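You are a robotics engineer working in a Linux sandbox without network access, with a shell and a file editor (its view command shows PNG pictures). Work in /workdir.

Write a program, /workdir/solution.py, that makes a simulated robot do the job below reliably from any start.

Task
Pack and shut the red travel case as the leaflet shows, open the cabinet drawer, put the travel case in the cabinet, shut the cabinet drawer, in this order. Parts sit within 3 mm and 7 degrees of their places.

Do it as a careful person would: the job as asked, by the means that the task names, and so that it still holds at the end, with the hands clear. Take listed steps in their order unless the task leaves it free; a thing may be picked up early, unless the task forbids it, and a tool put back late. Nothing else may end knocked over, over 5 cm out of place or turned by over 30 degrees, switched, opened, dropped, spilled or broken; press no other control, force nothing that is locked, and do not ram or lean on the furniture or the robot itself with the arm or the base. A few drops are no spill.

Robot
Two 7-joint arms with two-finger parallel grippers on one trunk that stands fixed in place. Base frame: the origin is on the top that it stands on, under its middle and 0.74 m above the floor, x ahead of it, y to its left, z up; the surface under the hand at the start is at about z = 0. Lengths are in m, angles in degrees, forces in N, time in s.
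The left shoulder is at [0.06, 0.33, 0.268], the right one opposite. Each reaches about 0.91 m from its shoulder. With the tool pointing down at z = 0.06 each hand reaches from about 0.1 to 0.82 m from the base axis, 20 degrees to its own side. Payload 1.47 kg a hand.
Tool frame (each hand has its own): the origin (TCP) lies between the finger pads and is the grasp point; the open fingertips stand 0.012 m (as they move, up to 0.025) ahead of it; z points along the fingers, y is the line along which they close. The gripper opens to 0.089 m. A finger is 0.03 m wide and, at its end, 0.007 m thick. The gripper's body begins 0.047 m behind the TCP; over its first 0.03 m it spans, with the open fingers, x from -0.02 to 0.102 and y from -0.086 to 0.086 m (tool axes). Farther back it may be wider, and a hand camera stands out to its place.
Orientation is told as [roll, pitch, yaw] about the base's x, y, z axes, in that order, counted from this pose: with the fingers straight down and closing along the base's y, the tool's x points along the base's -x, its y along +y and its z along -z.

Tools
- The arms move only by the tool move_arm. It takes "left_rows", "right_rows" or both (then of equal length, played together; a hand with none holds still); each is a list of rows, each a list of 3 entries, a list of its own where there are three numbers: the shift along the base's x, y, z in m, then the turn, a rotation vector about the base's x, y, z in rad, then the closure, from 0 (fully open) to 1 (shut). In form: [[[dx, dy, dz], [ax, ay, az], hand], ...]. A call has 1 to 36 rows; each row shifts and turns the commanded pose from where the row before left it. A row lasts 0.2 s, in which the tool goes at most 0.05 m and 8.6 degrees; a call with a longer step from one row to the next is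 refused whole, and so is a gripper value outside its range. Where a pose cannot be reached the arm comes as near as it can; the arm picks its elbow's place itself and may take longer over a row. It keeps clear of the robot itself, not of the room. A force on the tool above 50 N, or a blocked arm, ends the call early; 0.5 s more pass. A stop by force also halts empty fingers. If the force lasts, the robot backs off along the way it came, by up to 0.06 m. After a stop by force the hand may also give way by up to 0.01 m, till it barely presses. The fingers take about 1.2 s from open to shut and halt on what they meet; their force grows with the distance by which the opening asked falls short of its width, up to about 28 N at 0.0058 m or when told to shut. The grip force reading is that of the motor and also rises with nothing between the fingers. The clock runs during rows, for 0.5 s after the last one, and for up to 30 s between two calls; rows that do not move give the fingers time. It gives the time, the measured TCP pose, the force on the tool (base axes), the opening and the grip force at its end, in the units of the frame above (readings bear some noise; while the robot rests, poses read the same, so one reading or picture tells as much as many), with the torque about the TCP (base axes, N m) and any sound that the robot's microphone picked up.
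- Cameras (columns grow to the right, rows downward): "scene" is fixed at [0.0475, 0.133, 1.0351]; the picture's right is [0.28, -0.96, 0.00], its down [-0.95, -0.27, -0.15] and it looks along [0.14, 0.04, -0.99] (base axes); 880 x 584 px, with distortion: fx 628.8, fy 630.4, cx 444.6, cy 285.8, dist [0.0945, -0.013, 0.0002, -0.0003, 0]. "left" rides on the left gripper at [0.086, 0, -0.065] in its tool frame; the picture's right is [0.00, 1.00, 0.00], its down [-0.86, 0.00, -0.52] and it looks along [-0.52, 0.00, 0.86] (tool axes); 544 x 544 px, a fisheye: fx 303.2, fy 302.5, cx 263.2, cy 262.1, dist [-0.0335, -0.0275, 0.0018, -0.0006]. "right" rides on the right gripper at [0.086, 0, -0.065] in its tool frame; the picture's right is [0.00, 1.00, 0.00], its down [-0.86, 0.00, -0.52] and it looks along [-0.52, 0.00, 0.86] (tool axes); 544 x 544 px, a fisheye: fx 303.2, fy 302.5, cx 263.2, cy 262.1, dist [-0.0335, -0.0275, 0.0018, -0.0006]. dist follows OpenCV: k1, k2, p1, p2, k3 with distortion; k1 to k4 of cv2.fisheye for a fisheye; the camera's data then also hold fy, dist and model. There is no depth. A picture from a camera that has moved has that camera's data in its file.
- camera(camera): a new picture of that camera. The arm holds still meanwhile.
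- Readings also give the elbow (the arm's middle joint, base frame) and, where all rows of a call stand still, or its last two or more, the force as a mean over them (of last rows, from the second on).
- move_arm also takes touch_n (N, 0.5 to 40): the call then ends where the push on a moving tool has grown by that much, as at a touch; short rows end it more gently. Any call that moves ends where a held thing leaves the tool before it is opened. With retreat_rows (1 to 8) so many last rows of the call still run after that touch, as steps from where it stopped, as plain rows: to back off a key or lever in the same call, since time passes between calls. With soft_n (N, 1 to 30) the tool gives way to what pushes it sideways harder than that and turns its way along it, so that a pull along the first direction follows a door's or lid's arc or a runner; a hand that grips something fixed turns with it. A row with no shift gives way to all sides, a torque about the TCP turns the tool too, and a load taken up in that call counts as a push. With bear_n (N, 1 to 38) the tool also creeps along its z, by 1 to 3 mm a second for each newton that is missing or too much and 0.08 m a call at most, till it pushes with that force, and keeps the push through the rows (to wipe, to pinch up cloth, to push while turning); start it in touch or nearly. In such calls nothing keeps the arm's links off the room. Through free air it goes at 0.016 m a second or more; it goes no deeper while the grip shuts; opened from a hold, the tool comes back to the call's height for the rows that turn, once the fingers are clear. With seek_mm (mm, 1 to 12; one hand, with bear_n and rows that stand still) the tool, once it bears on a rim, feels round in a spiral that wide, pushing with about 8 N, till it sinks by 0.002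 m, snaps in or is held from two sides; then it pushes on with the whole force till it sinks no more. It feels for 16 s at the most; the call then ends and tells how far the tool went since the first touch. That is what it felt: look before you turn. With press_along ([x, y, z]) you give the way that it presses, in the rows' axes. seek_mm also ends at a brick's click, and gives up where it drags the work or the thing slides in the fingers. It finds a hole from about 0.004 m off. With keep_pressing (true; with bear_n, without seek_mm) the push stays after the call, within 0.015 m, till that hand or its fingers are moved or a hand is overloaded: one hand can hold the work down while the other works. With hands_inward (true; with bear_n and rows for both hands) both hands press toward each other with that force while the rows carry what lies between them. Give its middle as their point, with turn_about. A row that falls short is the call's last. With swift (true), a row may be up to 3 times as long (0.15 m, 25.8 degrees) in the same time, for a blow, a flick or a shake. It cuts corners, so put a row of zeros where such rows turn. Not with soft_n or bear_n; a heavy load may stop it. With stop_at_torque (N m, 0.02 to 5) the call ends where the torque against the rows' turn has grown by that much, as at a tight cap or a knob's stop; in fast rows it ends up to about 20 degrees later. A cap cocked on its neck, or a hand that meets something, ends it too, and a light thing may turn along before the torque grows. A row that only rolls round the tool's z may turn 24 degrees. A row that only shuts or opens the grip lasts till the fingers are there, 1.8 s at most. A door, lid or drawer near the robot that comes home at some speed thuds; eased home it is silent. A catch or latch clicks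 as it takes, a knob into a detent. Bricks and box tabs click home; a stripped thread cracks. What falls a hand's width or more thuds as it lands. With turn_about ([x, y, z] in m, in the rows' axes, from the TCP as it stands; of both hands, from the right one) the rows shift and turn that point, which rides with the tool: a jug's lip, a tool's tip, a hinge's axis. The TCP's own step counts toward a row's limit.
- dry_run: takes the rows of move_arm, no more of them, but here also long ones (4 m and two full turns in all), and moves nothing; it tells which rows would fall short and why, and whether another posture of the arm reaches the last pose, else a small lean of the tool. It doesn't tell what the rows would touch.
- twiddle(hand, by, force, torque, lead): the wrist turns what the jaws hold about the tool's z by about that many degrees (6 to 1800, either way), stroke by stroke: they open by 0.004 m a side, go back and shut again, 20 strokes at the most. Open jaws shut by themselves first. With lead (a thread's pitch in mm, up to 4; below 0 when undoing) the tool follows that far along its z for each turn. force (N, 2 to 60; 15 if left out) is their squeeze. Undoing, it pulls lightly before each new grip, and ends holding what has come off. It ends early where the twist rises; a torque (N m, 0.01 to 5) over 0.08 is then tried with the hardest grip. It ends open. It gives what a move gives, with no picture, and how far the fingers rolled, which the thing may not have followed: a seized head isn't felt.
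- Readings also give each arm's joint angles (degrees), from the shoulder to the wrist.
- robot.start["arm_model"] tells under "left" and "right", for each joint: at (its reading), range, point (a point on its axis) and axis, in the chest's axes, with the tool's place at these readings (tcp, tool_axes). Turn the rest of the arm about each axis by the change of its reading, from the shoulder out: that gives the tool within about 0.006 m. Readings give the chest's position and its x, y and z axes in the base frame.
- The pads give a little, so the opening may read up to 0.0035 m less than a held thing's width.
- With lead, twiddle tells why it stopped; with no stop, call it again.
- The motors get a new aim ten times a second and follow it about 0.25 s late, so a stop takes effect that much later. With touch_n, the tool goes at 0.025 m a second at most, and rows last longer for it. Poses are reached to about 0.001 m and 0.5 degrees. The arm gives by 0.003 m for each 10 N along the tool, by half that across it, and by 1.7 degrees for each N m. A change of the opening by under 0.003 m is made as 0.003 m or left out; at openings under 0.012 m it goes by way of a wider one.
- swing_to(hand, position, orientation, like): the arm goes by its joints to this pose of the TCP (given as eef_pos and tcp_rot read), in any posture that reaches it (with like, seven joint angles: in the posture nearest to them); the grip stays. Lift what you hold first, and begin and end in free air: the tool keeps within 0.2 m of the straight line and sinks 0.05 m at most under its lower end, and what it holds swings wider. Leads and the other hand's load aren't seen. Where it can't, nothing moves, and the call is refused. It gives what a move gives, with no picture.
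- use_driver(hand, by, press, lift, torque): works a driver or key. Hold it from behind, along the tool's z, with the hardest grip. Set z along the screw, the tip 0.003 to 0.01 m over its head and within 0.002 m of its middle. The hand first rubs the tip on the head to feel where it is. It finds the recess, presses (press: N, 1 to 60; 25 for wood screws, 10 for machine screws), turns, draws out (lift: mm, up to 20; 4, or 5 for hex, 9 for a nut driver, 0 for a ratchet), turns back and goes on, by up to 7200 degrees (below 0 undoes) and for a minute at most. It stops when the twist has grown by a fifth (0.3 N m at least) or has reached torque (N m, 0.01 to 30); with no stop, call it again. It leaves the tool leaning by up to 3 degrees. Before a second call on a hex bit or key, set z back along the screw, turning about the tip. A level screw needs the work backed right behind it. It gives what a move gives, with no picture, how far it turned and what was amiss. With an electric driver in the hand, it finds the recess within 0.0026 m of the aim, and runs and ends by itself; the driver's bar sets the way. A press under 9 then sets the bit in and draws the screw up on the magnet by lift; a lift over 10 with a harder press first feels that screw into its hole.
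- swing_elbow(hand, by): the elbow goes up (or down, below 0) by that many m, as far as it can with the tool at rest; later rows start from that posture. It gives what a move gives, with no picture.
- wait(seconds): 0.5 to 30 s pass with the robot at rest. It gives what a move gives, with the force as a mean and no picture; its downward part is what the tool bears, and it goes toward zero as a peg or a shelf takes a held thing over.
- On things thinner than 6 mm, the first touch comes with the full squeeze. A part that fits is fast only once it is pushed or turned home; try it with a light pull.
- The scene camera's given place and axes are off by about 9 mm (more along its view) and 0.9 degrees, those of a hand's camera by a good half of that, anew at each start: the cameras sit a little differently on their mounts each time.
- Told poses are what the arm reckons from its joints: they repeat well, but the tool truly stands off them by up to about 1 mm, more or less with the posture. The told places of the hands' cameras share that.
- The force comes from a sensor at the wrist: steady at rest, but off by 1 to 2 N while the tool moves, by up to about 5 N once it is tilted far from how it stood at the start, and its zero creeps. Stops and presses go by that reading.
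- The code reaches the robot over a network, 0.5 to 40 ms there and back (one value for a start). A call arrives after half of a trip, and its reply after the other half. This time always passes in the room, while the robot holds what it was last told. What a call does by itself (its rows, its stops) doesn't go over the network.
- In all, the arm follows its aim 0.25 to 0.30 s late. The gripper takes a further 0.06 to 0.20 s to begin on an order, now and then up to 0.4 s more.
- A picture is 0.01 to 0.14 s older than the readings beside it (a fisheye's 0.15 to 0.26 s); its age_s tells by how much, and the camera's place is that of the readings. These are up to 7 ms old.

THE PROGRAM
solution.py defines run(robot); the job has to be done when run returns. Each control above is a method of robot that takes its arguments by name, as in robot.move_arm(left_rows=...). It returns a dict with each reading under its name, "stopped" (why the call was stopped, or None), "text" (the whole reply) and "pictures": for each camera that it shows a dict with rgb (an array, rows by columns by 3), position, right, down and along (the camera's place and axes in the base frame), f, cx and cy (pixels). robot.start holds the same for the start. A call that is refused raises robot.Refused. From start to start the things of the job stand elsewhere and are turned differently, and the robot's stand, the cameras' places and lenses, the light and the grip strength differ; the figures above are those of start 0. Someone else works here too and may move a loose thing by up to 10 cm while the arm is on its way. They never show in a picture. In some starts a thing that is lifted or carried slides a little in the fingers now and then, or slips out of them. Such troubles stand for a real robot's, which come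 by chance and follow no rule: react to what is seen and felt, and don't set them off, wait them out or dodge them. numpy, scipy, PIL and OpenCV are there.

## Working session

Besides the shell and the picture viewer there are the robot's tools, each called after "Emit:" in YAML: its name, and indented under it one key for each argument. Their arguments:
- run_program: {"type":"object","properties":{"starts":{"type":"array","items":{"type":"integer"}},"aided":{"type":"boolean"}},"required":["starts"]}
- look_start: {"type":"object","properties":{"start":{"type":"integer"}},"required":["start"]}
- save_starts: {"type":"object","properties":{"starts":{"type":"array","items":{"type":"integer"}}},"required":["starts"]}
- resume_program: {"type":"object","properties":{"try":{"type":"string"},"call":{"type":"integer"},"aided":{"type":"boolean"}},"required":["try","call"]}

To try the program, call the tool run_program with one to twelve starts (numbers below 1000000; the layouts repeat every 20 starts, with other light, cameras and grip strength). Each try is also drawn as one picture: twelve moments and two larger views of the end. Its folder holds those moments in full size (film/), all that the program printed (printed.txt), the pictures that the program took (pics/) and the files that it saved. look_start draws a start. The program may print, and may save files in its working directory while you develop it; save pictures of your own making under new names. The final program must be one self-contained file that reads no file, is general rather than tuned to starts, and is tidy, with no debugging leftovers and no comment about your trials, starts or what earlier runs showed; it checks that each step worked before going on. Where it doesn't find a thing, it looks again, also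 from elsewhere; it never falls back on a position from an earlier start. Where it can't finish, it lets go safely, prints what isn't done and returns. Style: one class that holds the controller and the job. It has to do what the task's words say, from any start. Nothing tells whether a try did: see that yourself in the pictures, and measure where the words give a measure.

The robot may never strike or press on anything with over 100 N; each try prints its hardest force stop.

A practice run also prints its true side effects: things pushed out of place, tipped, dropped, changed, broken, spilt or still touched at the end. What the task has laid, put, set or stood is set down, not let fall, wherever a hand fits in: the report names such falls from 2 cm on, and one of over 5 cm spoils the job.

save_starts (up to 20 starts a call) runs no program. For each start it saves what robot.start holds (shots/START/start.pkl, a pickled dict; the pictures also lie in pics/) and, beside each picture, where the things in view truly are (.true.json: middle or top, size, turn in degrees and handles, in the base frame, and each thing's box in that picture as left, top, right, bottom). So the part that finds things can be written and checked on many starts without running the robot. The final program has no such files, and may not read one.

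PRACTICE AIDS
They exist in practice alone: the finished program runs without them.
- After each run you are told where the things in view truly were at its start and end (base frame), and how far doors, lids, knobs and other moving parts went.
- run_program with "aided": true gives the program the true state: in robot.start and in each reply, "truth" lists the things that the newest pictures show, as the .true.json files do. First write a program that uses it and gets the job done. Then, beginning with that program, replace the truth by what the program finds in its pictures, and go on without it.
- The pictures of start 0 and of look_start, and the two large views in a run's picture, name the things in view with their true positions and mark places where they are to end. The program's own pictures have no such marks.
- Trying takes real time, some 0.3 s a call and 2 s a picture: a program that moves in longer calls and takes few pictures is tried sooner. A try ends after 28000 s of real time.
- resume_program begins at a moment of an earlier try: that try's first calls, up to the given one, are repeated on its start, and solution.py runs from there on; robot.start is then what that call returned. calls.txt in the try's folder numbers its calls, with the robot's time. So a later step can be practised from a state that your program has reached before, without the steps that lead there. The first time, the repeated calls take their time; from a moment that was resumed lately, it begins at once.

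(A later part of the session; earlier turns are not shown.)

```bash
cd /workdir && sed -n 1,480p dev/e_job.py
```

```text
class Job:
    """The controller of the two arms and the steps of the job."""

    def __init__(self, robot):
        self.robot = robot
        self.readings = robot.start
        self.aim = {hand: self.pose(hand) for hand in SIDE}
        self.opening = {hand: self.gap(hand) for hand in SIDE}
        self.mount = {hand: np.zeros(6) for hand in SIDE}
        self.load = {hand: [] for hand in SIDE}  # points of what a hand holds, in its tool frame
        self.level = 0.  # the table's height as the right arm tells it
        self.things = {}  # the places of all that stands on the table
        self.homes = {}  # where things stood that had to be moved aside
        self.laid = set()  # the tools that lie in their lanes
        self.portraits = {}  # how the tools first looked on the rest
        self.lost = []  # places at which something left a hand
        self.swung = []  # places of the case at which a hand set out to swing its lid

    # ------------------------------------------------------------------------------ controller

    def pose(self, hand):
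        return np.r_[1000 * np.array(self.readings[hand + '_eef_pos']), self.readings[hand + '_tcp_rot'][::-1]]

    def gap(self, hand):
        return 1000 * self.readings[hand + '_finger_gap']

    def bulk(self, hand):
        """The outer corners of the fingertips and the points of what they hold, in the tool frame."""
        half, tip = self.opening[hand] / 2 + FINGER, fingertip(self.opening[hand])
        return [*product((15, -15), (half, -half), [tip]), *self.load[hand]]

    def rows(self, hand, poses, pace, turn_pace):
        rows, last = [], self.aim[hand]
        closure = float(np.clip(1 - self.opening[hand] / FULL_GAP, 0, 1))
        for pose in poses:
            shift, turn = pose[:3] - last[:3], Rotation.from_matrix(axes(pose) @ axes(last).T).as_rotvec()
            count = int(max(np.linalg.norm(shift) / pace, np.degrees(np.linalg.norm(turn)) / turn_pace)) + 1
            rows += [[(shift / count / 1000).tolist(), (turn / count).tolist(), closure]] * count
            last = pose
        return rows

    def move(self, hand, poses, pace=45., touch=None):
        """Go through poses at so many mm a row. With touch, stop at that force and tell whether it came."""
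        poses = np.atleast_2d(poses)
        rows = self.rows(hand, poses, pace, min(pace, 8.3))
        self.aim[hand] = poses[-1]
        for first in range(0, len(rows), 36):
            limits = {'touch_n': touch} if touch else {}
            reply = self.readings = self.robot.move_arm(**{hand + '_rows': rows[first:first + 36]}, **limits)
            if reply['stopped'] or 'short by' in reply['text']:
                self.aim[hand] = self.pose(hand)
                if touch and 'as much as was asked' in str(reply['stopped']):
                    return True
                if 'left the tool' in str(reply['stopped']) and len(self.load[hand]):
                    self.lose(hand)
                raise Setback(f"the {hand} arm stopped: {reply['stopped'] or 'out of reach'}")
        return False

    def trim(self, hand, tolerance=.3):
        """Take out what the tool still stands off its aim."""
        goal, pose = self.aim[hand], self.pose(hand)
        if np.linalg.norm(goal[:3] - pose[:3]) > tolerance:
            self.aim[hand] = pose
            self.move(hand, goal)

    def shove(self, hand, pose):
        """Go level to a pose against friction, making up for what the arm gives, and ease off there."""
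        for _ in range(3):
            self.move(hand, self.aim[hand] + (pose - self.pose(hand)) * [1, 1, 0, 0, 0, 0], 2)
        self.move(hand, np.r_[self.pose(hand)[:2], self.aim[hand][2:]], 3)

    def fingers(self, hand, gap):
        if gap != self.opening[hand]:
            self.opening[hand] = gap
            self.move(hand, self.aim[hand])
        return self.gap(hand)

    def reaches(self, hand, poses):
        poses = poses[np.unique(np.linspace(0, len(poses) - 1, 36).round().astype(int))]
        return 'short' not in self.robot.dry_run(**{hand + '_rows': self.rows(hand, poses, np.inf, np.inf)})['text']

    def swing(self, hand, pose, joints):
        """Go to a pose by the joints, with the upper arm untwisted and the last four joints near these."""
        azimuth = bearing(hand, posture(hand, pose)[0] + SHOULDER[hand])
        self.readings = self.robot.swing_to(hand=hand, like=[-SIDE[hand] * azimuth, 0, 0, *joints],
                                            position=(pose[:3] / 1000).tolist(), orientation=pose[:2:-1].tolist())
        self.aim[hand] = self.pose(hand)

    def swing_up(self, hand, x, y):
        """Rise above all things, and swing to look down from there with the arm in a plain posture."""
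        with suppress(Setback):
            self.move(hand, raised(self.aim[hand], max(330 - self.aim[hand][2], 0)))
        pose = np.array([x, y, 330., 180, 15, 0])
        self.swing(hand, pose, [110, 0, 80, -SIDE[hand] * bearing(hand, pose)])

    def untwist(self, hand):
        """Undo the twist that the upper arm gathers as it moves, which would narrow its reach.
        The hand strays meanwhile, so it first rises, the higher the more twist there is."""
        joints, pose = self.readings[hand + '_joint angles'], self.aim[hand]
        if abs(joints[2]) > 45 and not len(self.load[hand]):
            free = max(hand_clearance(pose, self.things, self.bulk(hand)), 20)
            rise = max(60 - free, min(4 * abs(joints[2]) - 130, 300) - pose[2], 0)
            with suppress(Setback, self.robot.Refused):
                self.move(hand, raised(pose, rise))
                self.swing(hand, self.aim[hand], joints[3:])

    def route(self, hand, goal, then=()):
        """A way to a pose over the top of things, or None unless that and the poses to follow are in reach."""
        ways, other, bulk = [], self.aim[OTHER[hand]], self.bulk(hand)
        worst = max(22, 18 - room(hand, self.aim[hand], self.things, bulk))
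        for way, cost in routes(hand, self.aim[hand], goal):
            apart = hands_apart(way, other) - min(hands_apart(self.aim[hand], other) - 8, 25)
            lack = np.maximum(10 - np.minimum(room(hand, way, self.things, bulk), apart), 0)
            cruise = way[way[:, 2] == way[:, 2].max()]
            if lack.max() < worst and hand_clearance(cruise, self.things, bulk).min() > 1:
                ways.append((cost + lack.max() + lack.mean(), way))
        ways = [way for _, way in sorted(ways, key=lambda entry: entry[0])[:5]]
        low = [self.kept_low(hand, way) for way in ways[:3]]
        ways = ([*way, goal] for way in (low + ways if len(self.load[hand]) else ways + low))
        return next((way for way in ways if self.reaches(hand, np.array([*way, *then]))), None)

    def kept_low(self, hand, way):
        """A way that rises only where it has to."""
        low = raised(way, np.minimum(self.aim[hand][2] - way[:, 2], 0))
        count = np.cumprod(room(hand, low, self.things, self.bulk(hand)) > 4).sum()
        return [*low[:count], *way[count - 1:]] if count else way

    def travel(self, hand, goal, then=(), pace=45.):
        """Go to a pose if there is a route, and tell whether there was."""
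        way = self.route(hand, goal, then)
        if way:
            self.move(hand, way, pace)
            self.trim(hand, 1.2)
        return bool(way)

    def approach(self, hand, plans, but=(), cost=0., pace=45.):
        """Of several plans (option, step, pose), go to the start of the best one and give its index."""
        self.untwist(hand)
        plans = np.array(plans, ndmin=3)
        turn = np.array([abs(winding(hand, plan[0]) - winding(hand, self.aim[hand])).max() for plan in plans])
        margins = np.minimum(room(hand, plans, self.obstacles(*but)).min(1),
                             hand_clearance(plans[:, 0], self.obstacles(*but), self.bulk(hand)[:4], COLUMNS))
        order = np.argsort(cost + turn / 30 - np.minimum(margins, 15))
        for index in order[margins[order] > -12][:6]:
            if self.travel(hand, plans[index, 0], plans[index, 1:], pace):
                return index
        raise Setback(f'the {hand} arm finds no way there')

    def obstacles(self, *but):
        return {name: place for name, place in self.things.items() if name not in but}

    def park(self, hand):
        if np.linalg.norm(self.aim[hand][:3] - PARK[hand][:3]) > 20:
            self.approach(hand, PARK[hand])

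    def touch_down(self, hand, pose):
        """Feel for a surface that the tool should meet at this pose; give the height at the touch."""
        if self.move(hand, raised(pose, 4), 5, touch=2) or not self.move(hand, raised(pose, -5), 1, touch=1.5):
            raise Setback('a surface is not where it seems')
        return self.pose(hand)[2]

    def grasp(self, hand, pose, gap, width, play=5.):
        """Come down on a thing with the fingers at that gap, and close them on its width."""
        self.fingers(hand, gap)
        if self.move(hand, pose, 5, touch=3) and np.linalg.norm(self.aim[hand][:3] - pose[:3]) > play:
            raise Setback('the fingers met something on the way down')
        if not max(width - 4, .8) < self.fingers(hand, 0) < width + 2.5:
            self.release(hand, gap)
            raise Setback('the grip missed')

    def release(self, hand, gap, rise=40):
        self.load[hand] = []
        self.fingers(hand, gap)
        self.move(hand, raised(self.aim[hand], np.array([12, rise])), 12)

    def take_along(self, hand, name):
        """Count a thing to the hand that has grasped it, no longer to the table."""
        points = footprint(name, self.things[name])
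        self.load[hand] = (points - self.aim[hand][:3]) @ axes(self.aim[hand])
        return self.things.pop(name)

    def lose(self, hand):
        self.load[hand] = []
        self.lost.append(by(self.aim[hand], [-30, 0, -20])[[0, 1, 3]])

    def let_go(self):
        """Draw the hands back, an empty one first, and set down what is held where it is."""
        for hand in sorted(SIDE, key=lambda hand: len(self.load[hand])):
            self.aim[hand] = self.pose(hand)
            if len(self.load[hand]):
                self.move(hand, raised(self.aim[hand], 27 - self.aim[hand][2]), 4, touch=3)
                self.lose(hand)
            if self.aim[hand][2] < 200:
                self.fingers(hand, self.opening[hand] or self.gap(hand) + 8)
                self.back_off(hand)

    def back_off(self, hand):
        """Draw a hand back along its fingers and up. If the arm can't, take the roomiest steps that it can."""
        try:
            self.move(hand, withdrawal(self.aim[hand], 45), 12)
        except Setback:
            x, y, rise, lean = grid((0, 35, -35), (0, 35, -35), (10, 40), (1, .7))
            for _ in range(3):
                now = self.aim[hand]
                poses = at(now[[0, 1, 3]], x, y, now[2] + rise, 0, *np.outer(now[4:], lean))
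                poses = poses[np.argsort(-room(hand, poses, self.things, self.bulk(hand)) - rise / 2)]
                self.move(hand, next((pose for pose in poses if self.reaches(hand, pose[None])), now), 12, touch=5)

    # --------------------------------------------------------------------------------- looking

    def picture(self, hand):
        self.readings = self.robot.wait(seconds=.6)
        picture = self.robot.camera(camera=hand)['pictures'][hand]
        return make_view(picture, self.pose(hand), self.gap(hand), self.mount[hand])

    def look(self, hand, point, span):
        """A view from straight above a point, with little turning of the hand."""
        turn, pitch = grid(range(-180, 180, 20), (18, 6, 30))
        poses = by(at([*point[:2], self.aim[hand][3]], 0, 0, point[2] + span, turn, pitch), CAMERA)
        self.approach(hand, poses[:, None], cost=abs(pitch - 18) / 4)
        return self.picture(hand)

    def locate(self, hand, name, span=160, base=0.):
        """Look closely at a thing, following it if it has been moved. Gives the last view."""
        for far in (0, 1, 0, 1, 0):
            known = self.things[name]
            view = self.look(hand, [*known[:2], base + 10], span + 150 * far)
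            place = self.recognise(view, name, known, 60 + 100 * far, base)
            if place is not None:
                self.things[name] = place
                if not far and np.linalg.norm(place[:2] - known[:2]) < 30:
                    return view
        self.survey([name])
        raise Setback(f'the {name} was not where it had been')

    def recognise(self, view, name, near, reach, base=0.):
        """The place of a thing if a view shows it within a reach of a place, else None."""
        place, score = match([view], name, near, reach, 60, base)
        if score < .3:
            return None
        if name in EDGES:
            place, _ = fit(view, name, place, not view['mount'].any()) or (None, None)
        return place

    def follow_case(self, view):
        """Update the open case's place from a view, or from a new one. Gives the view that showed it."""
        place = self.recognise(view, 'case', self.things['case'], 25)
        if place is None:
            return self.locate('right', 'case')
        self.things['case'] = place
        return view

    def survey(self, names=('case', 'rest', 'cabinet', 'leaflet')):
        """Find things from high above, from more places as long as one of them is in doubt."""
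        fresh = self.readings is self.robot.start
        views = [make_view(self.robot.start['pictures'][hand], self.aim[hand], self.gap(hand), self.mount[hand])
                 for hand in SIDE if fresh]
        found = {name: (None, .25) for name in names}
        for count, (hand, x, y) in enumerate(LOOKOUTS):
            if count > 1 or not fresh:
                self.park(OTHER[hand])
            self.swing_up(hand, x, y)
            views.append(self.picture(hand))
            for name, some in product(names, (views, views[-1:])):
                sighted = match(some, name, np.array([400., 0, -90]), (600, 350), SPREADS.get(name, 180))
                found[name] = max(found[name], sighted, key=lambda entry: entry[1])
            self.things.update({name: place for name, (place, _) in found.items() if place is not None})
            if count > 0 and min(score for _, score in found.values()) > .42:
                break
        missing = [name for name, (place, _) in found.items() if place is None]
        if missing:
            raise Setback('not to be seen: ' + ', '.join(missing))
        self.things.setdefault('drawer', self.things['cabinet'])

    def calibrate(self, hand):
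        """Find how the hand's camera truly sits, from views of the open case from all sides."""
        self.park(OTHER[hand])
        self.mount[hand][:] = 0
        self.locate(hand, 'case', 190)
        views, traces = [], []
        for twist, span, pitch, aside in ((260, 170, 18, 55), (260, 170, 18, -55), (180, 240, 18, 0),
                                          (100, 170, 18, 55), (100, 170, 18, -55), (150, 150, 0, 0)):
            point = np.r_[self.things['case'][:2], 10]
            turn, lean = grid((0, 20, -20, 45, -45), (0, 12, -12, 25, -25))
            poses = by(sighting(point, span, bearing(hand, point) - twist + turn, pitch + lean), [0, aside, 0])
            self.approach(hand, poses[:, None], cost=abs(turn) / 8 + abs(lean) / 4)
            views.append(self.picture(hand))
            found = fit(views[-1], 'case', match(views[-1:], 'case', self.things['case'], 20, 5)[0], 1)
            if not found:
                raise Setback('the case does not show clearly')
            traces.append(found[1])
        place, mount, misfit = solve(views, traces, self.things['case'], self.mount[hand], 1, .5)
        if misfit > .45:
            raise Setback('the views of the case disagree')
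        self.things['case'], self.mount[hand][:] = place, mount

    # ----------------------------------------------------------------------------- making room

    def plan_table(self):
        """Places for the case and the rest at which the hands have room, moving both little and
        not carrying the case over the tools."""
        fixed, case, rest = self.obstacles('case', 'rest'), self.things['case'], self.things['rest']
        cases = np.vstack([case, spots(range(-140, -39, 10))])
        case_worth = np.minimum(packing_room(cases, fixed), 22) - 100 * (abs(wrap(cases[:, 2] + 90)) > 51)
        case_worth += np.clip(np.max([lid_room(hand, cases, fixed) for hand in SIDE], 0), 0, 20) / 3
        case_worth -= 8 * ramp(cases[:, 1], 100, 200)
        case_worth[0] += 4
        rests = np.vstack([rest, rest + grid(range(-100, 241, 20), range(-300, 161, 20), range(-60, 61, 20)).T])
        rests = rests[(picking_room(rests, fixed) > 0) | (np.arange(len(rests)) == 0)]
        slides = sweep(rest, rests)
        dragging = np.max([room('right', rest_grip(slides, end, flip), fixed).min(1)
                           for end, flip in product((1, -1), (0, 180))], 0)
        dragging = np.minimum(dragging, clearance(footprint('rest', slides[:, 1:]), fixed).min((1, 2)) + 5)
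        dragging[0] = np.inf
        rest_worth = np.minimum(np.minimum(picking_room(rests, fixed), dragging), 22)
        rest_worth -= np.linalg.norm((rests - rest) * [1, 1, 3], axis=1) / 50
        rest_worth[0] += 8
        cases, case_worth = cases[case_worth > 0], case_worth[case_worth > 0]
        keep = np.argsort(-rest_worth)[:300]
        rests, rest_worth = rests[keep], rest_worth[keep]
        if not len(cases):
            raise Setback('there is no room to work at the case')
        apart = np.array([distance(footprint('case', cases), 'rest', place).min(-1) for place in rests])
        path = at(sweep(case, cases))
        passing = np.maximum([distance(path, 'rest', place).min(-1) for place in rests],
                             distance(path, 'rest', rest).min(-1))
        worth = rest_worth[:, None] + case_worth + np.minimum(apart - 30, 0) + np.minimum(passing - 55, 0) / 4
        r, c = np.unravel_index(worth.argmax(), worth.shape)
        return cases[c], rests[r]

    def arrange(self):
        """Bring the case and the rest to where the two hands can work on them."""
        self.park('left')
        self.locate('right', 'rest', 230)
        case, rest = self.plan_table()
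        if np.linalg.norm(rest - self.things['rest']) > 1:
            swept = footprint('rest', sweep(self.things['rest'], rest)).reshape(-1, 3)
            if distance(swept, 'case', self.things['case']).min() < 15:
                asides = np.vstack([case, spots(case[2:])])
                free = np.min([distance(swept, 'case', asides[:, None]).min(-1) - 10,
                               room('right', hinge_grip(asides, 5, 0), self.obstacles('case')),
                               clearance(footprint('case', asides), self.obstacles('case')).min(-1)], 0)
                self.move_case(asides[np.argmax(np.minimum(free, 15) - np.linalg.norm(asides - case, axis=1) / 50)])
            self.drag_rest(rest)
        self.move_case(case)

    def move_case(self, goal):
        """Carry the open case by its hinge, beside the tools if it holds any."""
        for _ in range(3):
            self.locate('right', 'case')
            off = self.things['case'] - goal
            if np.linalg.norm(off[:2]) < 8 and abs(wrap(off[2])) < 5:
                return
            x, flip = grid((38,) if self.laid else (5, 38, -48), (0, 180))
            here, there = hinge_grip(self.things['case'], x, flip), hinge_grip(goal, x, flip)
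            plans = np.stack([raised(here, 25), here], 1)
            ending = np.minimum(room('right', there, self.obstacles('case')), 15)
            index = self.approach('right', plans, ['case'], abs(x) / 10 - ending)
            self.grasp('right', here[index], 26, 7)
            self.carry('right', 'case', goal, there[index], 15)
            self.release('right', 22)
        raise Setback('the case does not stay where it is put')

    def carry(self, hand, name, goal, pose, height):
        """Lift the grasped case, take it to a place and lower it till it stands."""
        width = self.gap(hand)
        self.take_along(hand, name)
        try:
            self.move(hand, raised(self.aim[hand], 12), 5)
            self.approach(hand, raised(pose, height), [name, 'drawer', 'cabinet'], pace=25)
            if abs(self.gap(hand) - width) > 3:
                raise Setback('the case has slipped')
            self.move(hand, raised(pose, -2), 3, touch=3)
        finally:
            self.things[name] = goal + np.r_[self.aim[hand][:2] - pose[:2], self.aim[hand][3] - pose[3]]

    def drag_rest(self, goal):
        """Slide the rest over the table by the end of its rails."""
        for _ in range(3):
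            self.locate('right', 'rest', 230)
            start = self.things['rest']
            goal = np.r_[goal[:2], start[2] + wrap(2 * (goal[2] - start[2])) / 2]
            if np.linalg.norm(start - goal) < 8:
                return
            plans = [rest_grip(sweep(start, goal), end, flip) for end, flip in product((1, -1), (0, 180))]
            plan = plans[self.approach('right', [[raised(plan[0], 30), *plan] for plan in plans], ['rest'])]
            self.grasp('right', plan[0], 62, 41)
            self.homes.setdefault('rest', start)
            self.things['rest'] = goal
            self.move('right', plan, 5, touch=12)
            self.release('right', 55)
        raise Setback('the rest does not stay where it is put')

    # --------------------------------------------------------------------------------- packing

    def feel_level(self):
        """Touch the floor of the case, to know heights as the right arm tells them."""
        self.park('left')
        self.locate('right', 'case')
        self.fingers('right', 0)
        pose = at(self.things['case'], 35, -29, BASE_FLOOR + fingertip(0))
        self.approach('right', [raised(pose, 20), pose], ['case'])
        self.level = self.touch_down('right', pose) - pose[2]
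        self.release('right', 30)

    def pack(self, tool):
        """Bring a tool from the rest under its loop."""
        self.park('left')
        case, rest, fixed = self.things['case'], self.things['rest'], self.obstacles('case', 'rest')
        if min(packing_room(case, fixed), picking_room(rest, fixed)) < -3 or abs(wrap(case[2] + 90)) > 65:
            self.arrange()
        if tool.name not in self.laid:
            self.pick(tool)
            try:
                self.lay(tool)
            finally:
                if len(self.load['right']) and tool.name not in self.laid:
                    self.put_on_rest(tool, tool.grip[0])
        self.push_home(tool)
        self.lost.clear()

    def pick(self, tool):
        """Take a tool from its berth. One that fell is first brought back there and turned as it had
        lain: it is upside down if it looks unlike its portrait, unless its other face did more so."""
        other_face = 0
        for count in range(8):
            view, place = self.inspect(tool, .43 - .03 * count if self.lost else .33)
            if place is None or abs(wrap(place[2] - self.things['rest'][2])) > 90:
                other_face = unlike = 0
                if not self.retrieve(tool, self.find(tool) if place is None else np.r_[place, RAIL_TOP, 0]):
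                    continue
                place = shifted(self.things['rest'], 0, tool.berth)
                self.move('right', at(place, tool.grip[0], 0, 90))
            else:
                first = self.portraits.setdefault(tool.name, portrait(view, tool, place))
                unlike = unlikeness(view, tool, place, first) if self.lost or count else 0
            self.lift(tool, place)
            if self.edgewise(tool):
                self.turn_over(tool, 1)
            elif unlike > max(.1, .8 * other_face):
                self.turn_over(tool, 2)
                other_face = unlike
            else:
                return
            self.put_on_rest(tool, tool.grip[0])
        raise Setback(f'the {tool.name} does not lie as it should')

    def inspect(self, tool, least):
        """A view of a tool's berth, and the tool's place if it fits there that well, either way round."""
        for again in (False, True):
            if again:
                self.locate('right', 'rest', 230)
            berth = shifted(self.things['rest'], 0, tool.berth)
            self.approach('right', at(berth, tool.grip[0], 0, 90))
            self.fingers('right', tool.width + 14)
            view = self.picture('right')
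            (ahead, score), (behind, rival) = (match([view], tool.name, berth + [0, 0, turn], (10, 8), 10, RAIL_TOP)
                                               for turn in (0, 180))
            if max(score, rival) > least:
                return view, behind if rival > score and self.lost else ahead
        return view, None

    def lift(self, tool, place):
        """Feel for the rails beside a tool in its berth, and take it by its rear end."""
        (grip_x, grip_z), gap = tool.grip, tool.width + 14
        self.fingers('right', gap)
        pose = at(place, 28, 0, RAIL_TOP + fingertip(gap))
        self.move('right', raised(pose, 12), 15)
        rail = self.touch_down('right', pose)
        self.move('right', [raised(self.aim['right'], 1), at(place, grip_x, 0, rail + max(grip_z, 1)),
                            at(place, grip_x, 0, rail + grip_z)], 8)
        self.pinch(tool, grip_x, self.pose('right')[2] - rail + fingertip(gap))

    def pinch(self, tool, x, depth):
        """Close on a tool whose underside is that far ahead of the TCP, and raise it."""
        if not .5 < self.fingers('right', 0) < tool.width + 2.5:
            raise Setback(f'the grip missed the {tool.name}')
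        self.load['right'] = [[x + side * tool.length / 2, 0, depth] for side in (1, -1)]
        self.move('right', raised(self.aim['right'], 20), 6)
```

```bash
cd /workdir && sed -n 481,800p dev/e_job.py
```

```text
    def edgewise(self, tool):
        return self.gap('right') < (tool.width + tool.height) / 2

    def surroundings(self, tool):
        """The loops and the other tools, as boxes."""
        case, boxes = self.things['case'], []
        for other in TOOLS:
            packed = other.name in self.laid
            place = shifted(case, LOOP_X, other.lane) if packed else shifted(self.things['rest'], -1, other.berth)
            x, y, low = other.length / 2 + 3, other.width / 2 + 2.5, other.floor if packed else RAIL_TOP
            boxes += [(place, -x, x, -y, y, low, low + other.height)] * (other is not tool)
        return boxes + [(case, -28, -15.5, -54, 54, 5, 11)]

    def find(self, tool):
        """Look for a stray tool: where something left a hand, round its berth and round the case."""
        self.locate('right', 'case')
        self.fingers('right', 0)
        case, rest, known = self.things['case'], self.things['rest'], self.surroundings(tool)

        def seek(centre, span, reach):
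            points = [at(centre + [0, 0, turn], span / 4)[:3] for turn in (0, 120, 240)]
            views = [oddities(self.look('right', point, span), case, rest, known) for point in points]
            return find_stray(views, tool, centre, reach, relief(case, rest) + known, self.obstacles('case', 'rest'))

        finds = []
        for centre in [*self.lost[-1:], shifted(rest, 0, tool.berth), case, shifted(rest, -90), shifted(rest, 110)]:
            with suppress(Setback):
                finds.append(seek(centre, 190, 100))
                if finds[-1][1] > .3:
                    break
        lie, score = max(finds, key=lambda entry: entry[1], default=(None, 0))
        if score < .1:
            raise Setback(f'the {tool.name} is not to be seen')
        return seek(lie[:3], 140, 10)[0]

    def retrieve(self, tool, lie):
        """Lay a stray tool in its berth, and tell whether it lies there on its edge. One that may
        not come to be level in the hand is laid on the bare table instead, to be taken anew."""
        boxes = relief(self.things['case'], self.things['rest']) + self.surroundings(tool)
        poses, x, gap, above = map(np.array, zip(*stray_grips(tool, lie, boxes)))
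        poses, flip = raised(poses, self.level), (poses[:, 3] - lie[2]).round()
        berths = at(self.things['rest'], x, tool.berth, 45, flip)
        cost = (3 * np.clip(above, -1, 6) ** 2 * np.sign(above) + abs(x - 5) / 3 - gap / 2 + abs(poses[:, 4]) / 2
                - np.minimum(room('right', berths, self.obstacles('rest')), 15))
        index = self.approach('right', np.stack([raised(poses, 25), poses], 1), ['case', 'rest'], cost)
        pose, x, flip = poses[index], x[index], flip[index]
        self.fingers('right', gap[index])
        self.trim('right')
        self.move('right', raised(pose, -1.5), 1.5, touch=2)
        self.lost.append(lie[:3])
        self.pinch(tool, -x if flip else x, self.pose('right')[2] - self.level - lie[3])
        if lie[4] or pose[4] or lie[3] not in (0, RAIL_TOP):
            return self.put_on_table(x, flip)
        edgewise = self.edgewise(tool)
        self.put_on_rest(tool, x, flip)
        return edgewise

    def put_on_table(self, x, flip):
        """Lay the tool that is held at that x on a free spot nearby."""
        places = spots((-60, -90, -120))
        poses = at(places, x, 0, fingertip(0) + self.level, flip)
        free = np.minimum(clearance(footprint('shut case', places), self.things).min(-1),
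                          room('right', poses, self.things))
        cost = np.linalg.norm(places[:, :2] - self.aim['right'][:2], axis=1) / 20 - np.minimum(free, 25)
        index = self.approach('right', np.stack([raised(poses, 30), poses], 1), cost=cost, pace=30)
        self.move('right', poses[index], 2, touch=6)
        self.release('right', self.gap('right') + 14)
        self.lost.append(places[index])

    def turn_over(self, tool, quarters):
        """Turn the held tool about its length: the left hand takes it end on and spins it between
        the right hand's open fingers, a quarter turn at a time."""
        ends = np.array(self.load['right'])
        point = max(tool.grip[0] - 6, 21), 0, ends[0, 2] - (tool.width if self.edgewise(tool) else tool.height) / 2
        holds = grid(range(240, 361, 40), range(-160, 41, 40), (120, 170), (-75, -90, -105), [45], [0]).T
        takes = np.array([spindle(hold, point) for hold in holds])
        margins = np.minimum(room('left', takes, self.things).min(1), room('right', holds, self.things))
        index = self.approach('right', holds[:, None], cost=holds[:, 2] / 5 - np.minimum(margins, 55), pace=30)
        before, take, spun = takes[index]
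        self.fingers('left', 24)
        self.approach('left', takes[index])
        self.move('left', take, 10)
        self.trim('left')
        ends[:, 2] = PINCH + tool.height / 2
        for _ in range(quarters):
            self.take_over('left', ends)
            self.move('left', spun)
            self.move('right', by(holds[index], [0, 0, PINCH - point[2]]))
            self.take_over('right', ends)
            self.move('left', take)
        self.move('left', before, 15)
        self.park('left')

    def take_over(self, hand, load):
        if self.fingers(hand, 0) < .5:
            raise Setback(f'the {hand} hand missed the tool')
        self.load = {hand: load, OTHER[hand]: []}
        self.fingers(OTHER[hand], 24)

    def put_on_rest(self, tool, x, flip=0):
        """Lay the tool that is held at that x in its berth."""
        pose = at(self.things['rest'], x, tool.berth, RAIL_TOP + self.level + self.load['right'][0][2], flip)
        self.approach('right', [raised(pose, 20), pose], ['rest'], pace=30)
        self.move('right', raised(pose, -1), 3, touch=2)
        self.release('right', self.gap('right') + 12)

    def view_of_case(self):
        """A view from where the right hand is, in which the case must still be about where it was."""
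        known, view = self.things['case'], self.picture('right')
        if self.follow_case(view) is not view or remoteness(self.things['case'], known) > 10:
            raise Setback('the case has been moved')
        return view

    def tip_in_hand(self, view, tool):
        """The underside of the held tool's tip, in the tool frame."""
        pose, depth = self.pose('right'), self.load['right'][0][2]
        held = np.r_[pose[:2], pose[3]]
        place, score = match([on_red(view)], tool.name, shifted(held, -tool.grip[0]), (8, 2), 0, pose[2] - depth)
        if score < .2 or self.gap('right') < max(tool.width - 4, .8):
            raise Setback(f'the {tool.name} is not in the hand as it should be')
        x, y = local(held, shifted(place, -tool.length / 2))
        return np.array([-x, y, depth])

    def lay(self, tool):
        """Slide the tip of the held tool into its loop and let it lie on the case's floor."""
        self.approach('right', at(self.things['case'], 68, -28.8, 64), pace=35)
        tip = self.tip_in_hand(self.view_of_case(), tool)
        case, floor = self.things['case'], tool.floor + self.level
        depth, first, last, skew = tool.feed

        def tip_at(inside, z, pitch=first, yaw=.7 * skew):
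            return by(at(case, LOOP_MOUTH - inside, tool.lane, z, yaw, pitch), tip)

        if self.move('right', tip_at(-3, floor + 4), 10, touch=6):
            raise Setback(f'the {tool.name} met something on the way down')
        self.view_of_case()
        self.trim('right')
        if self.move('right', tip_at(-3, floor - 1), 1, touch=1.5):
            floor += max(self.aim['right'][2] - tip_at(-3, floor + .5)[2], 0)  # the tip may have sagged
        self.laid.add(tool.name)
        if self.move('right', [tip_at(min(depth, 14), floor - .5), tip_at(depth, floor - .3, last, skew)], 2, touch=5):
            self.move('right', raised(self.aim['right'], .5))
        self.release('right', max(12, tool.width + 3.5))

    def lie_of(self, tool):
        """Look where a tool lies in or near its lane, in the case's frame."""
        lane = shifted(self.things['case'], -5, tool.lane)
        view = self.follow_case(self.look('right', [*lane[:2], 10], 150))
        case = self.things['case']
        lining = at(case, *grid(np.linspace(-66, 66, 5), np.sign(tool.lane) * np.array([4, 53.5]), [RIM]))
        loop = at(case, *grid((-27.5, -16), tool.lane + np.array([-9, 9]), (tool.floor, tool.floor + tool.height + 2)))
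        inside = masked(on_red(view), covered(view, lining[:, :3]) * (1 - covered(view, loop[:, :3])))
        place, score = match([inside], tool.name, shifted(case, 0, tool.lane), (34, 5), 10, tool.floor)
        if score < .2 or over_loop(view, case, tool):
            self.laid.remove(tool.name)
            self.lost.append(lane)
            raise Setback(f'the {tool.name} is not in its lane')
        return np.r_[local(case, place), wrap(place[2] - case[2])]

    def push_home(self, tool):
        """Push a laid tool through its loop till it is seen to be in its place. The pushes aim
        a little short, since a tool is hard to bring back."""
        goal, before = LOOP_X + tool.heel[0], np.inf
        for count in range(10):
            lie = self.lie_of(tool)
            left, skewed = lie[0] - LOOP_X, abs(lie[2]) > 4.6
            if left < 1.1 + .15 * count and np.hypot(left, lie[1] - tool.lane) < 1.85 + .07 * count and not skewed:
                return
            if abs(left) < 6 and (count and left < 0 or abs(before - left) < 2):
                goal -= left - .7
            before = left
            (tip_x, tip_y, _), (heel_x, heel_y, _) = shifted(lie, np.array([-tool.length / 2, tool.heel[0]]))
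            if tip_x > LOOP_MOUTH - 2 and abs(tip_y - tool.lane) > 3:
                self.drag(tool, lie, 2 if heel_x < 50 else 0, tool.lane - tip_y)
            elif left < 3 * skewed or heel_x > 58:
                self.drag(tool, lie, 1.5 + 3 * skewed - left if left < 3 else -15, tool.lane - heel_y)
            else:
                self.push(tool, lie, goal)
        raise Setback(f'the {tool.name} does not go into its place')

    @contextmanager
    def case_held(self, forward):
        """Have the left hand bear on the case: on its front rims against a forward push, else
        on the floor behind them, between the lanes."""
        over = holder(self.things['case'], -72 if forward else -49.5, 25)
        away = by(over, [0, 0, 45])
        self.fingers('left', 58 if forward else 34)
        self.approach('left', [away, over], ['case'])
        self.move('left', over, 15)
        if not self.move('left', raised(over, -19), 1.5, touch=3):
            raise Setback('the left hand missed the case')
        self.move('left', raised(self.aim['left'], -3))
        yield
        self.move('left', [over, away], 12)
        self.park('left')

    def push(self, tool, lie, goal):
        """Push a tool's rear end to a goal with the back of a finger, steering it onto the middle
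        of its lane. A rear end close to the wall is started with the other finger outside the wall."""
        heel_x, heel_y, _ = shifted(lie, tool.heel[0])
        gap, goal = (0, goal) if heel_x < 50 else (24, 42)
        start = heel_x + min(((53.4 if gap == 0 else 60.4) - heel_x) / 2, 5)
        steer = np.clip(1.45 * (tool.lane - heel_y), -9, 9)
        y = np.sign(tool.lane) * np.clip(abs(tool.lane) - 4, 21 + abs(steer) / 2, 36 - abs(steer) / 2)
        z = tool.floor + tool.heel[1] + self.level + fingertip(gap)
        xs = np.array([start, start, heel_x, (heel_x + 3 * goal) / 4, goal]) + FINGER + gap / 2
        plans = np.array([at(self.things['case'], xs, y + steer * np.array([-.5, -.5, -.5, .5, .5]),
                             z + np.array([15, 0, 0, 0, 0]), yaw) for yaw in (-90, 90)])
        plan = plans[self.approach('right', plans, ['case'])]
        ahead = unit(plan[2] - plan[1])
        self.fingers('right', gap)
        with self.case_held(True):
            case, _ = fit(self.picture('right'), 'case', self.things['case']) or (self.things['case'], None)
            plan[:, :2] += (shifted(case, heel_x, y) - shifted(self.things['case'], heel_x, y))[:2]
            self.things['case'] = case
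            self.move('right', plan[0], 5)
            self.trim('right')
            for _ in range(4):
                if not self.move('right', plan[1], 2, touch=2):
                    break
                plan[2:, 2] = self.aim['right'][2] + .4
                if plan[2, 2] < z + tool.height + .5:
                    break
                plan[1] += 1.2 * ahead
                plan[2:, 2] = z
                self.move('right', [raised(self.aim['right'], 2), raised(plan[1], 11)], 4)
            self.move('right', plan[2:], 2, touch=8)
            back = self.aim['right'] - 2 * ahead
            self.move('right', [back, raised(back, 25)], 12)

    def drag(self, tool, lie, way, aside):
        """Slide a tool along its lane and across it, with an edge of the fingertips pressed on its back."""
        x, y, _ = shifted(lie, min(tool.heel[0] - 5, 55 - lie[0]))
        path = np.array([x, y, tool.floor + tool.height + self.level]) + [[0, 0, 15], [0, 0, 0], [way, aside, 0]]
        turn, lean = grid((0, 20, -20, 35, -35), (25, 15))[..., None]
        plans = by(at(self.things['case'], *path.T, 180 + turn, -lean), [14, 0, fingertip(0)])
        plan = plans[self.approach('right', plans, ['case'], (abs(turn) / 5 - lean / 2)[:, 0])]
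        self.fingers('right', 0)
        with self.case_held(way < 0):
            self.trim('right')
            plan[1:, 2] = self.touch_down('right', plan[1]) - 5
            self.move('right', plan[1], 2)
            self.shove('right', plan[2])
            self.move('right', raised(self.aim['right'], np.array([6, 25])), 8)

    def check_packing(self):
        """Look at each tool once more, and see to any that has shifted since it was packed."""
        self.park('left')
        for tool in TOOLS:
            x, y, yaw = self.lie_of(tool) if tool.name in self.laid else np.full(3, np.inf)
            if np.hypot(x - LOOP_X, y - tool.lane) > 2.5 or abs(yaw) > 6:
                self.pack(tool)
        self.lost.clear()

    # --------------------------------------------------------------------------------- the lid

    def shut_case(self):
        """Swing the lid over and press it home, till the case is seen and felt to be shut."""
        hand = 'right'
        for _ in range(4):
            seen = self.sight_case(hand)
            if seen == 'case':
                if self.lost or self.swung:
                    self.check_packing()
                hand = self.make_room_for_lid()
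                self.raise_lid(hand)
            elif seen and self.press_lid(hand):
                return
            self.lower_lid(hand)
        raise Setback('the lid does not shut')

    def sight_case(self, hand):
        """Look at the case and keep it under the name of the state that it is seen in. Gives that
        name, or None if it looks neither open nor shut, as when its lid stands."""
        self.park(OTHER[hand])
        state = 'case' if 'case' in self.things else 'shut case'
        hinge = shifted(self.things[state], 0, HALF * (state == 'shut case'))
        for span, reach in ((220, 60), (340, 170)):
            view = self.look(hand, at(hinge, 0, -15, 10)[:3], span)
            for name, place in (('case', hinge), ('shut case', shifted(hinge, 0, -HALF))):
                place = self.recognise(view, name, place, reach)
                if place is not None:
                    self.things = {**self.obstacles('case', 'shut case'), name: place}
                    return name
        if state == 'case':
            raise Setback('the case is not to be seen')

    def make_room_for_lid(self):
        """Move the case unless a hand has good room to swing its lid, and that has not failed there
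        again and again. Gives the hand that is to do it."""
        others, case = self.obstacles('case'), self.things['case']
        cases = np.vstack([case, spots(range(-180, 180, 15))])
        free = np.minimum(clearance(footprint('case', cases), others).min(-1) - 10,
                          np.max([room('right', hinge_grip(cases, 38, flip), others) for flip in (0, 180)], 0))
        free[0] = np.inf
        worth = np.minimum([lid_room(hand, cases, others) for hand in SIDE], np.minimum(free, 22))
        worth -= remoteness(cases, case) / 30 + sum(5 * (remoteness(cases, place) < 40) for place in self.swung)
        worth[:, 0] += 5
        for side, index in zip(*np.unravel_index(np.argsort(-worth, None)[:8], worth.shape)):
            hand, arcs = list(SIDE)[side], lid_arcs(cases[index], 6)
            self.park(OTHER[hand])
            self.untwist(hand)
            if any(self.route(hand, arc[0], arc) for arc in arcs[arc_room(hand, arcs, others) > 0]):
                if index:
                    self.park('left')
                    self.move_case(cases[index])
                return hand
        raise Setback('there is no room to swing the lid')

    def raise_lid(self, hand):
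        """Pinch the lid's end wall and swing it up till it stands. The hand turns before it leans,
        since both at once would fling the elbow aside."""
        self.park(OTHER[hand])
        self.locate(hand, 'case')
        case = self.things['case']
        self.swung.append(case)
        arcs = lid_arcs(case, 6)
        arc = arcs[self.approach(hand, arcs, ['case'], -np.minimum(arc_room(hand, arcs, self.obstacles('case')), 22))]
        self.fingers(hand, 13)
```

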